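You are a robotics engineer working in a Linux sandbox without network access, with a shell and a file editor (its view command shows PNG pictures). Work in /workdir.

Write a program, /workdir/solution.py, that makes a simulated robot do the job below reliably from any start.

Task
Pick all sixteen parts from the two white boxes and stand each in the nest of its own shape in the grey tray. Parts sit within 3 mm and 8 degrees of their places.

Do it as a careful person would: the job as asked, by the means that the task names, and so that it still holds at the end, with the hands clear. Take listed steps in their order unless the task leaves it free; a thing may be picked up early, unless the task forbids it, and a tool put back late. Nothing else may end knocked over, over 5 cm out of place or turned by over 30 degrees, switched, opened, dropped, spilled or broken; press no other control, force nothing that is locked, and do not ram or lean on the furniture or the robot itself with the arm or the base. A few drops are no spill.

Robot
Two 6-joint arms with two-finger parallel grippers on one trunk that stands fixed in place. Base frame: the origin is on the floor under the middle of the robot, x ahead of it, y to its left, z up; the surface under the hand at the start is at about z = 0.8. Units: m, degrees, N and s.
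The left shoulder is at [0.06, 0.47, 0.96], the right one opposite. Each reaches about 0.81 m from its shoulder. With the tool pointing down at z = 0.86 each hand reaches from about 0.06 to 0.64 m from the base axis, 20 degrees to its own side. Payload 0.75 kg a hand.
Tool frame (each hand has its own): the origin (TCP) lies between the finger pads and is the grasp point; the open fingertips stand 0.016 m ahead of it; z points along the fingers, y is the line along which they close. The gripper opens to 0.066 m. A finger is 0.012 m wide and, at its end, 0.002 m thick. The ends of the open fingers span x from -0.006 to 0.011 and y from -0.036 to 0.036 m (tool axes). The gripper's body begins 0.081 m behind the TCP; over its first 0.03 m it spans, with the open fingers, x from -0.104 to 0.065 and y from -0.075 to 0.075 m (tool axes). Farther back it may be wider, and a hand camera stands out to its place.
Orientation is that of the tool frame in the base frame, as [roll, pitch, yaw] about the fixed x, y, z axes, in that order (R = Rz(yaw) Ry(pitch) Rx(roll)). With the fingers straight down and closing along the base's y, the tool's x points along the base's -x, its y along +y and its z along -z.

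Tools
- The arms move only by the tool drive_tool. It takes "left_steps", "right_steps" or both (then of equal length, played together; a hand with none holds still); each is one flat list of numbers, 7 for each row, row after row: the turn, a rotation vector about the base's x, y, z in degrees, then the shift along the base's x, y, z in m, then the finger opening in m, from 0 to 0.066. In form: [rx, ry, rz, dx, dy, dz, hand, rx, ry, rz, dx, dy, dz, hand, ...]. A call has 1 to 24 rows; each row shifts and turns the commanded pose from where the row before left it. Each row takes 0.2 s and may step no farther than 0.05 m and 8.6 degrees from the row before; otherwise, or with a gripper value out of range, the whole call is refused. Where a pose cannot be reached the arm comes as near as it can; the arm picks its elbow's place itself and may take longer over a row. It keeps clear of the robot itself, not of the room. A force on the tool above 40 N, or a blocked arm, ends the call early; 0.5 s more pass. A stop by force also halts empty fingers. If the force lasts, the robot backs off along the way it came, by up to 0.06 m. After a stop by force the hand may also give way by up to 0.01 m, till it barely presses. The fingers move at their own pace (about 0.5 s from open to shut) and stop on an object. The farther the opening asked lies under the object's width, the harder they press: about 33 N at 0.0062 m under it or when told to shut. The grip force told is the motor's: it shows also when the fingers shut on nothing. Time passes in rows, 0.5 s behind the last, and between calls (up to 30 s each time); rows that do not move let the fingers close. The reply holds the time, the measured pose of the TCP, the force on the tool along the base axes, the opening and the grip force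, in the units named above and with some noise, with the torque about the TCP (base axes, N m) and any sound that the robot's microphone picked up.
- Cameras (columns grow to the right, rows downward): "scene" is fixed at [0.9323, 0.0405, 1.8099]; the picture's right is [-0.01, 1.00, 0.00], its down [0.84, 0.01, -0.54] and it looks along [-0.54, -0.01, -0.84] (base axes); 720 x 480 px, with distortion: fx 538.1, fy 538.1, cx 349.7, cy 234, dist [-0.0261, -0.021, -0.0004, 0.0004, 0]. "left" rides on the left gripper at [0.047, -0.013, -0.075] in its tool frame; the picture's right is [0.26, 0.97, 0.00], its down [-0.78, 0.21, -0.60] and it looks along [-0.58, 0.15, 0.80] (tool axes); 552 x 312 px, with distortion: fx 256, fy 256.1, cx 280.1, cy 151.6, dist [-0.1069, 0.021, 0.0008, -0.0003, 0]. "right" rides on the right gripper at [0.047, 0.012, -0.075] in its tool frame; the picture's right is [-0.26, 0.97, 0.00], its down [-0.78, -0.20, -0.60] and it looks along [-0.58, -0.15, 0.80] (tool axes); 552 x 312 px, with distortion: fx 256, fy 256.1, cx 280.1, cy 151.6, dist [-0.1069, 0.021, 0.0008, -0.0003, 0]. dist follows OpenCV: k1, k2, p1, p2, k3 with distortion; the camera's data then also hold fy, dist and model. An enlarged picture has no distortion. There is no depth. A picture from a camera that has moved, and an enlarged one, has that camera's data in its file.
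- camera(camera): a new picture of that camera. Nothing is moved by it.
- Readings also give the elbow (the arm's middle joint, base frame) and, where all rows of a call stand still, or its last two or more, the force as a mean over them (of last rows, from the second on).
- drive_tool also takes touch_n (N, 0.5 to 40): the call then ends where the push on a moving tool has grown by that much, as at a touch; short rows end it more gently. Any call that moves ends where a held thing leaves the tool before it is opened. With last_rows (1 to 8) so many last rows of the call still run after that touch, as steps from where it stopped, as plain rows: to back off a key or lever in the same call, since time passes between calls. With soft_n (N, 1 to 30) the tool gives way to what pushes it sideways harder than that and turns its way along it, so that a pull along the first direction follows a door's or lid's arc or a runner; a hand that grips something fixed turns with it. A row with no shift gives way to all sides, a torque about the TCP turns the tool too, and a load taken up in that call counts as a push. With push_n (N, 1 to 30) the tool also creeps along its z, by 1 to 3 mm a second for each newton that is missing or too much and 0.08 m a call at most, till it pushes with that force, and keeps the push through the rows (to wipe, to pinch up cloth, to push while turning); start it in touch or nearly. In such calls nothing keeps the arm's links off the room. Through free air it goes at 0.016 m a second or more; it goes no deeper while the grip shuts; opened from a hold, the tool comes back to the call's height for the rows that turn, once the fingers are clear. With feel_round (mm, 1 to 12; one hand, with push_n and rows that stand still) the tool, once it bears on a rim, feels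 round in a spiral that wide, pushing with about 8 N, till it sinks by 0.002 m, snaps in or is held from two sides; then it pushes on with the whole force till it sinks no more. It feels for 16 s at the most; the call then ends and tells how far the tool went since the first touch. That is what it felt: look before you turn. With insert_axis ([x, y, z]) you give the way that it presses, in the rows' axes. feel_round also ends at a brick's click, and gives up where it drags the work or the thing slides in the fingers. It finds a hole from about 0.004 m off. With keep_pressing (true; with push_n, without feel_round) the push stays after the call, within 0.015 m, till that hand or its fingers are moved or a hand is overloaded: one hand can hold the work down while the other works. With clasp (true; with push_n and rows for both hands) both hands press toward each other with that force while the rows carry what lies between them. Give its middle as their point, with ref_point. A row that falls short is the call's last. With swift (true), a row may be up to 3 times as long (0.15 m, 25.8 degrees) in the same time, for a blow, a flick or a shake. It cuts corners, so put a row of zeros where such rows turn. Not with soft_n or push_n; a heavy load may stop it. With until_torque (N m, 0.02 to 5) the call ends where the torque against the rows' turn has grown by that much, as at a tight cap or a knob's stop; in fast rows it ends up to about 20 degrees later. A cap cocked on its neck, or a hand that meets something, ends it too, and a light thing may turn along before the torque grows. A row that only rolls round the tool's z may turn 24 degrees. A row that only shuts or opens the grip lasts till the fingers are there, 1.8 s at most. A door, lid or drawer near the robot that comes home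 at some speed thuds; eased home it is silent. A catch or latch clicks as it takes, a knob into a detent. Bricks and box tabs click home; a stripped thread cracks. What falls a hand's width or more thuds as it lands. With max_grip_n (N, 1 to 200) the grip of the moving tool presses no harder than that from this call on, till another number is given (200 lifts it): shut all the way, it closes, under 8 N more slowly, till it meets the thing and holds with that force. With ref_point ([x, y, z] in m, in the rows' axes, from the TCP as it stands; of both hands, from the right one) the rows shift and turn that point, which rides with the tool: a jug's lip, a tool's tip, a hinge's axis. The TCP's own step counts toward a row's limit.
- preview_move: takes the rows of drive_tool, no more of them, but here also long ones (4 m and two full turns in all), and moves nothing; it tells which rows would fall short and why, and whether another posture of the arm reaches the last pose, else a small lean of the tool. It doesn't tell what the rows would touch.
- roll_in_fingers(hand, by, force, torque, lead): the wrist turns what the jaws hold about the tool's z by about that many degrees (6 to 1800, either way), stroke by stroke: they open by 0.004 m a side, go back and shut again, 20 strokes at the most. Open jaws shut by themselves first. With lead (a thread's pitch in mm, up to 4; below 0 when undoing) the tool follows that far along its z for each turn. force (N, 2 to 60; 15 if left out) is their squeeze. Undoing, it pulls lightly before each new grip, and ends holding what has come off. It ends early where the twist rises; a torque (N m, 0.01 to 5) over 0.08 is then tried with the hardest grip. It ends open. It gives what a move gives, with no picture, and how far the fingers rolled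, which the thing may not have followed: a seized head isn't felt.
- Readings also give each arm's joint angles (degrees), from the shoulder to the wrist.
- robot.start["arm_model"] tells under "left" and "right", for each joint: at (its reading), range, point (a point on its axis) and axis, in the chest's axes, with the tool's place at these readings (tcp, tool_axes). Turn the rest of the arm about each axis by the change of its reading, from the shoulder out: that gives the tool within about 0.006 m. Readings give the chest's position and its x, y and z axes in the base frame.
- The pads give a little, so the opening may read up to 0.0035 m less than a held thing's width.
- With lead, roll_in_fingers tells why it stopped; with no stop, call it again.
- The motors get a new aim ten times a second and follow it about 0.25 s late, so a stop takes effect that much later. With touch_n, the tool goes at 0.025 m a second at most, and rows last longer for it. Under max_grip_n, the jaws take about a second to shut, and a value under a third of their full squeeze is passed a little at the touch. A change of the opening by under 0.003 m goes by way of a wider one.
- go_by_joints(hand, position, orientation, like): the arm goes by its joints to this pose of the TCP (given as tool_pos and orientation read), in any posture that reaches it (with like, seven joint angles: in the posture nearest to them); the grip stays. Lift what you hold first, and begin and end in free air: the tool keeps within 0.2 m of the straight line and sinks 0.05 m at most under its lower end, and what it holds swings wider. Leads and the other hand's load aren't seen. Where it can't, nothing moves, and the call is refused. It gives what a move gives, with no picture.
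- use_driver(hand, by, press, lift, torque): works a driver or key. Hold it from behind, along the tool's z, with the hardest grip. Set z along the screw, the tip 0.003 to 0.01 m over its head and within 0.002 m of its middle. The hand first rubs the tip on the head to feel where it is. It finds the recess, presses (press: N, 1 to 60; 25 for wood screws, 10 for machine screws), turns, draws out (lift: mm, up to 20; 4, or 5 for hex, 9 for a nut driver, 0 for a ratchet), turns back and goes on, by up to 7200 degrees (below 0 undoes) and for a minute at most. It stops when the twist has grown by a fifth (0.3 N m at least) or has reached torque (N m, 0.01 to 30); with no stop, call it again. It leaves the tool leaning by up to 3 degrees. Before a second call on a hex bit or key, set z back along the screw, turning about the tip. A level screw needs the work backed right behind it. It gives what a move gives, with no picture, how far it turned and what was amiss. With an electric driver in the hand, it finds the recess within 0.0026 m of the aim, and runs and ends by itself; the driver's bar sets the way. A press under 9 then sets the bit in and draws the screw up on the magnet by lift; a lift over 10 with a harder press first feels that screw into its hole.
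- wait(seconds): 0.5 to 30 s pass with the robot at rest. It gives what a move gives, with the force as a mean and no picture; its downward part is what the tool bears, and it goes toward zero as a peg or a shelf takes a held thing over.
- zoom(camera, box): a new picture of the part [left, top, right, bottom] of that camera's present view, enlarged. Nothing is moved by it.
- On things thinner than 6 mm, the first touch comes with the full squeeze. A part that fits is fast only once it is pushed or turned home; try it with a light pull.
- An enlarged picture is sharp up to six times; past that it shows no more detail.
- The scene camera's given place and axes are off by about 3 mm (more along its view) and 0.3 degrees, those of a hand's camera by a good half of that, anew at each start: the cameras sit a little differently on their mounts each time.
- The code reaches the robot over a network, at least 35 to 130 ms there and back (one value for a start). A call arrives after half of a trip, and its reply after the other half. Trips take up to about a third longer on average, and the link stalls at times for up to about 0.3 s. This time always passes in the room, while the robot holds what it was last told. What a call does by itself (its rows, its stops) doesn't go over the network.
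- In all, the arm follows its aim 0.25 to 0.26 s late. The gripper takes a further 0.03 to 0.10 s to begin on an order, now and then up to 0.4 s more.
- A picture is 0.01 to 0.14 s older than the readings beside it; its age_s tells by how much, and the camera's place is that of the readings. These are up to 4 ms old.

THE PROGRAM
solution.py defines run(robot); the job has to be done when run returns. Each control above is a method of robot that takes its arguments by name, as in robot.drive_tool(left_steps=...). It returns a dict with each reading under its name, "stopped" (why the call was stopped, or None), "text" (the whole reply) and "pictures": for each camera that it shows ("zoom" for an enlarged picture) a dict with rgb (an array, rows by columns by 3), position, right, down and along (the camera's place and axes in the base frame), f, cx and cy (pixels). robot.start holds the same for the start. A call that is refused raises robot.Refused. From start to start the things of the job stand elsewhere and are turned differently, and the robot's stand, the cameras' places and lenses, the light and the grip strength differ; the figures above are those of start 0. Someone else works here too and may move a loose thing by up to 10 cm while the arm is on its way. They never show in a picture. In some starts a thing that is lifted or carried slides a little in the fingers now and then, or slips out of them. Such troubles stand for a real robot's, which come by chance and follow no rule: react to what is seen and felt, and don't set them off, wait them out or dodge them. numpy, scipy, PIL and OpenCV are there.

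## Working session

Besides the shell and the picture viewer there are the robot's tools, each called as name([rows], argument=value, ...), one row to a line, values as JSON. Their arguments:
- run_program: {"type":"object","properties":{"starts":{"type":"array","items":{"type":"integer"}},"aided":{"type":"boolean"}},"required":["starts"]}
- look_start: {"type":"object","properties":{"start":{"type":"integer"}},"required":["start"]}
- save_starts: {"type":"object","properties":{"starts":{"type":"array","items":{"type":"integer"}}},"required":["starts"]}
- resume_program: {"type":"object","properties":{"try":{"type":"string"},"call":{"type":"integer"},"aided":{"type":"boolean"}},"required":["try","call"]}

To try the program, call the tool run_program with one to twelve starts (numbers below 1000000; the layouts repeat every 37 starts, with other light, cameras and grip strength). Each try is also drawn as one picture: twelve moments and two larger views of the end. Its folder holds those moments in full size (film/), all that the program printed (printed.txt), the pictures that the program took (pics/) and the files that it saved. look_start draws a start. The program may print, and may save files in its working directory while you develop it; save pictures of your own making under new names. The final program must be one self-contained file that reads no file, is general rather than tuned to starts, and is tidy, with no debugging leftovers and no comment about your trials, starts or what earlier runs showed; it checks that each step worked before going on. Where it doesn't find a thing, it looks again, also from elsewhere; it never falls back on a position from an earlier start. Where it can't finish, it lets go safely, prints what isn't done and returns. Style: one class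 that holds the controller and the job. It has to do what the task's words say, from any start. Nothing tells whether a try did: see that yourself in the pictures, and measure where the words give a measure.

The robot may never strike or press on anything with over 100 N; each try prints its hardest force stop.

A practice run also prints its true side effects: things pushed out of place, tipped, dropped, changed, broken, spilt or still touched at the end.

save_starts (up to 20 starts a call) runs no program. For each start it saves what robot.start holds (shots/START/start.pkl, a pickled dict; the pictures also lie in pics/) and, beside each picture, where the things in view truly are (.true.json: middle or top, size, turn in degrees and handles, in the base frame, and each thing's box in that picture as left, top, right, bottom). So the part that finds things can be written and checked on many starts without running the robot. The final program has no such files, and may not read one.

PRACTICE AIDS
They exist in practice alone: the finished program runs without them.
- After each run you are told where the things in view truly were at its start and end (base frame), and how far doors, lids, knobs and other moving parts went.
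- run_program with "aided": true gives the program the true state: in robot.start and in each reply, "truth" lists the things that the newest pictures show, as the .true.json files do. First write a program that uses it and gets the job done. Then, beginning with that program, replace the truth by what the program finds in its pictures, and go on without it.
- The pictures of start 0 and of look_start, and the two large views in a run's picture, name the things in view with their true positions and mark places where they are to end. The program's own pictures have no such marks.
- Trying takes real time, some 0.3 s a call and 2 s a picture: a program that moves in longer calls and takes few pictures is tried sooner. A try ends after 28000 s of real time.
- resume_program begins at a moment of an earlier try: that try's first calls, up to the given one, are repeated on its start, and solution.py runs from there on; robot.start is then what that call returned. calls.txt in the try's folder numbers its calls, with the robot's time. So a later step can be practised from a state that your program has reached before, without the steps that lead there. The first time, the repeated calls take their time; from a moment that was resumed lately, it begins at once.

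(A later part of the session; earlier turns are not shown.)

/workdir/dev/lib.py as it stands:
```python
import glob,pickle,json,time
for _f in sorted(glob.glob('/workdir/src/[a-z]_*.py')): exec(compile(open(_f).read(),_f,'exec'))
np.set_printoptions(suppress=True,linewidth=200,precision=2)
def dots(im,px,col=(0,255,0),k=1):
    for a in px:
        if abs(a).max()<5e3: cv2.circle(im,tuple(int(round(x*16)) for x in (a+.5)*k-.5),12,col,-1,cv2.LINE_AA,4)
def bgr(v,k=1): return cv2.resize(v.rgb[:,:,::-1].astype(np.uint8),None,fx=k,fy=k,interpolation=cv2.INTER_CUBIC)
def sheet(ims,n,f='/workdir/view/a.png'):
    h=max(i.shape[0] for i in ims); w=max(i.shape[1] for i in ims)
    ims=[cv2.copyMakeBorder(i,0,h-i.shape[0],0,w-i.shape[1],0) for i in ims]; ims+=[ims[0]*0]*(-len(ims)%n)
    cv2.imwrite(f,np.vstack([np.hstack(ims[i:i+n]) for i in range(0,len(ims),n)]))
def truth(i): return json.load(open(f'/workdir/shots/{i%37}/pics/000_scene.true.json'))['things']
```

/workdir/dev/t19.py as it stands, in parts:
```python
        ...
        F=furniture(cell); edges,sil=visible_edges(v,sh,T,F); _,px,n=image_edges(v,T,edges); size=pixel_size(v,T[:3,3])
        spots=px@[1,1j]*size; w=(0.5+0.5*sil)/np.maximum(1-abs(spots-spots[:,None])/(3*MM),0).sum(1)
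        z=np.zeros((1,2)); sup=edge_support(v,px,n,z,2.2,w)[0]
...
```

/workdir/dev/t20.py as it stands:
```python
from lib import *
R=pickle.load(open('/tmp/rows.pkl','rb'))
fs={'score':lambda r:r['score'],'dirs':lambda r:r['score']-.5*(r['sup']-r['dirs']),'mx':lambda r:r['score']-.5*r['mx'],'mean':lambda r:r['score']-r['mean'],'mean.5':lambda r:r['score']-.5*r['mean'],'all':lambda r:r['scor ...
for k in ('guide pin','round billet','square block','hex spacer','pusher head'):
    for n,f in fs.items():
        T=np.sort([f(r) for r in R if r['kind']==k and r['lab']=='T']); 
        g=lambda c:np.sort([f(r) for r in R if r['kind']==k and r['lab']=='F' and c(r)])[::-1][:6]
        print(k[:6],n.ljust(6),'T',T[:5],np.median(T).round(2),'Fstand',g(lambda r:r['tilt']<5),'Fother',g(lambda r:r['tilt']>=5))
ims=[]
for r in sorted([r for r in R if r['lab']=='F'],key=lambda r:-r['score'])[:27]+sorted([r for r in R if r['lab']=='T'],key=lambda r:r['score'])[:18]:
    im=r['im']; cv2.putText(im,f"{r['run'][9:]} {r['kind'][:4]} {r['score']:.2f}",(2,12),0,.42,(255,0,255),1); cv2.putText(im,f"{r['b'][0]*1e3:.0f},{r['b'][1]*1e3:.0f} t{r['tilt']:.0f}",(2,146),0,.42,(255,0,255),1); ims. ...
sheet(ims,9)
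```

View /workdir/view/a.png

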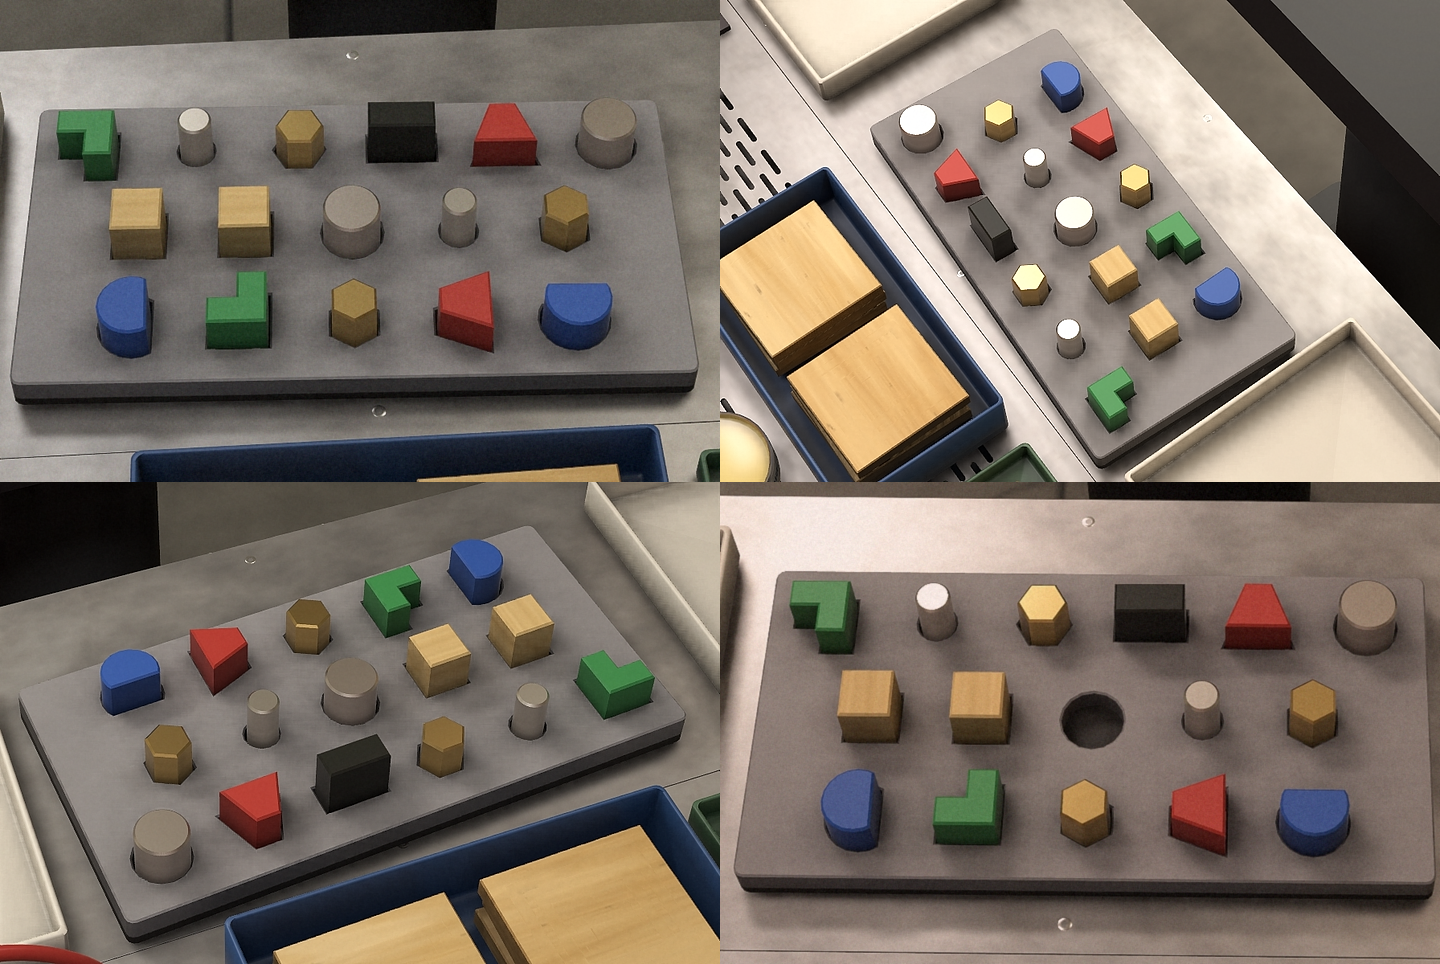

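```bash
cd /workdir/dev && sed -i 's/^        spots=px@/        if len(px)<5: print("hidden",run,s["kind"],lab,round(s["score"],2)); continue\n        spots=px@/' t19.py && python3 t19.py && python3 t20.py
```

```text
hidden 008_start31 guide pin F 0.59
guide  score  T [0.64 0.65 0.66 0.66 0.67] 0.77 Fstand [0.71 0.7  0.7  0.67 0.64 0.56] Fother [0.8  0.76 0.75 0.74 0.74 0.73]
guide  dirs   T [0.59 0.6  0.61 0.62 0.63] 0.72 Fstand [0.68 0.62 0.61 0.59 0.58 0.55] Fother [0.78 0.72 0.67 0.63 0.62 0.62]
guide  mx     T [0.47 0.5  0.5  0.51 0.52] 0.56 Fstand [0.52 0.52 0.47 0.45 0.43 0.38] Fother [0.62 0.6  0.51 0.47 0.46 0.46]
guide  mean   T [0.52 0.52 0.53 0.53 0.54] 0.61 Fstand [0.56 0.56 0.56 0.54 0.52 0.45] Fother [0.63 0.59 0.58 0.57 0.57 0.56]
guide  mean.5 T [0.58 0.59 0.59 0.61 0.61] 0.68 Fstand [0.63 0.63 0.63 0.61 0.58 0.5 ] Fother [0.72 0.68 0.65 0.64 0.64 0.63]
guide  all    T [0.51 0.54 0.54 0.56 0.57] 0.65 Fstand [0.61 0.55 0.53 0.52 0.52 0.49] Fother [0.69 0.64 0.61 0.57 0.53 0.52]
round  score  T [0.64 0.69 0.69 0.71 0.72] 0.8 Fstand [0.53 0.51 0.51 0.51] Fother [0.82 0.74 0.73 0.72 0.71 0.7 ]
round  dirs   T [0.61 0.63 0.65 0.67 0.67] 0.75 Fstand [0.49 0.48 0.47 0.34] Fother [0.76 0.69 0.67 0.62 0.61 0.61]
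round  mx     T [0.5  0.52 0.55 0.55 0.56] 0.62 Fstand [0.29 0.27 0.25 0.24] Fother [0.54 0.51 0.5  0.49 0.49 0.49]
round  mean   T [0.46 0.5  0.51 0.53 0.53] 0.63 Fstand [0.28 0.18 0.17 0.15] Fother [0.56 0.55 0.53 0.53 0.52 0.52]
round  mean.5 T [0.55 0.61 0.62 0.62 0.62] 0.72 Fstand [0.4  0.34 0.34 0.33] Fother [0.65 0.65 0.63 0.62 0.6  0.59]
round  all    T [0.52 0.55 0.57 0.58 0.59] 0.66 Fstand [0.31 0.31 0.31 0.21] Fother [0.59 0.59 0.53 0.53 0.53 0.52]
square score  T [0.61 0.62 0.65 0.7  0.75] 0.85 Fstand [0.63 0.63 0.6  0.59 0.59 0.57] Fother [0.74 0.73 0.68 0.66 0.66 0.65]
square dirs   T [0.52 0.61 0.64 0.64 0.7 ] 0.83 Fstand [0.61 0.6  0.59 0.58 0.58 0.55] Fother [0.71 0.71 0.64 0.64 0.64 0.62]
square mx     T [0.41 0.44 0.44 0.5  0.55] 0.64 Fstand [0.46 0.37 0.37 0.36 0.36 0.34] Fother [0.53 0.51 0.49 0.46 0.45 0.43]
square mean   T [0.46 0.48 0.49 0.49 0.57] 0.63 Fstand [0.54 0.42 0.4  0.36 0.36 0.28] Fother [0.46 0.44 0.44 0.41 0.38 0.34]
square mean.5 T [0.54 0.55 0.57 0.59 0.68] 0.74 Fstand [0.58 0.51 0.46 0.46 0.44 0.44] Fother [0.6  0.59 0.56 0.52 0.52 0.49]
square all    T [0.44 0.53 0.55 0.56 0.62] 0.72 Fstand [0.56 0.5  0.44 0.43 0.41 0.41] Fother [0.57 0.56 0.52 0.48 0.47 0.46]
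hex sp score  T [0.74 0.77 0.77 0.78 0.78] 0.85 Fstand [0.58 0.57 0.57 0.56 0.56 0.54] Fother [0.61 0.6  0.6  0.57 0.57 0.57]
hex sp dirs   T [0.7  0.71 0.72 0.74 0.75] 0.83 Fstand [0.58 0.55 0.54 0.53 0.52 0.52] Fother [0.59 0.57 0.55 0.55 0.54 0.52]
hex sp mx     T [0.57 0.58 0.58 0.58 0.59] 0.65 Fstand [0.34 0.33 0.32 0.32 0.32 0.31] Fother [0.36 0.36 0.35 0.34 0.34 0.33]
hex sp mean   T [0.56 0.56 0.59 0.6  0.61] 0.69 Fstand [0.25 0.23 0.23 0.22 0.22 0.22] Fother [0.38 0.36 0.3  0.27 0.26 0.25]
hex sp mean.5 T [0.65 0.67 0.69 0.7  0.7 ] 0.77 Fstand [0.41 0.4  0.4  0.39 0.39 0.38] Fother [0.47 0.45 0.42 0.42 0.42 0.42]
hex sp all    T [0.62 0.63 0.63 0.63 0.65] 0.75 Fstand [0.39 0.39 0.37 0.36 0.35 0.35] Fother [0.4  0.4  0.4  0.39 0.37 0.37]
pusher score  T [0.72 0.85 0.88 0.88 0.89] 0.9 Fstand [0.68 0.65 0.64 0.64 0.62 0.62] Fother [0.78 0.74 0.71 0.71 0.7  0.7 ]
pusher dirs   T [0.68 0.78 0.81 0.84 0.85] 0.88 Fstand [0.68 0.62 0.58 0.55 0.51 0.5 ] Fother [0.69 0.69 0.66 0.63 0.63 0.62]
pusher mx     T [0.56 0.61 0.64 0.64 0.65] 0.66 Fstand [0.41 0.4  0.37 0.37 0.37 0.37] Fother [0.52 0.5  0.49 0.49 0.49 0.49]
pusher mean   T [0.55 0.6  0.63 0.64 0.69] 0.7 Fstand [0.59 0.54 0.49 0.44 0.43 0.41] Fother [0.57 0.55 0.55 0.54 0.53 0.52]
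pusher mean.5 T [0.63 0.74 0.76 0.77 0.78] 0.8 Fstand [0.63 0.59 0.56 0.53 0.52 0.52] Fother [0.68 0.62 0.62 0.62 0.62 0.6 ]
pusher all    T [0.6  0.68 0.69 0.73 0.76] 0.79 Fstand [0.63 0.56 0.51 0.44 0.43 0.41] Fother [0.62 0.57 0.55 0.54 0.53 0.52]
```

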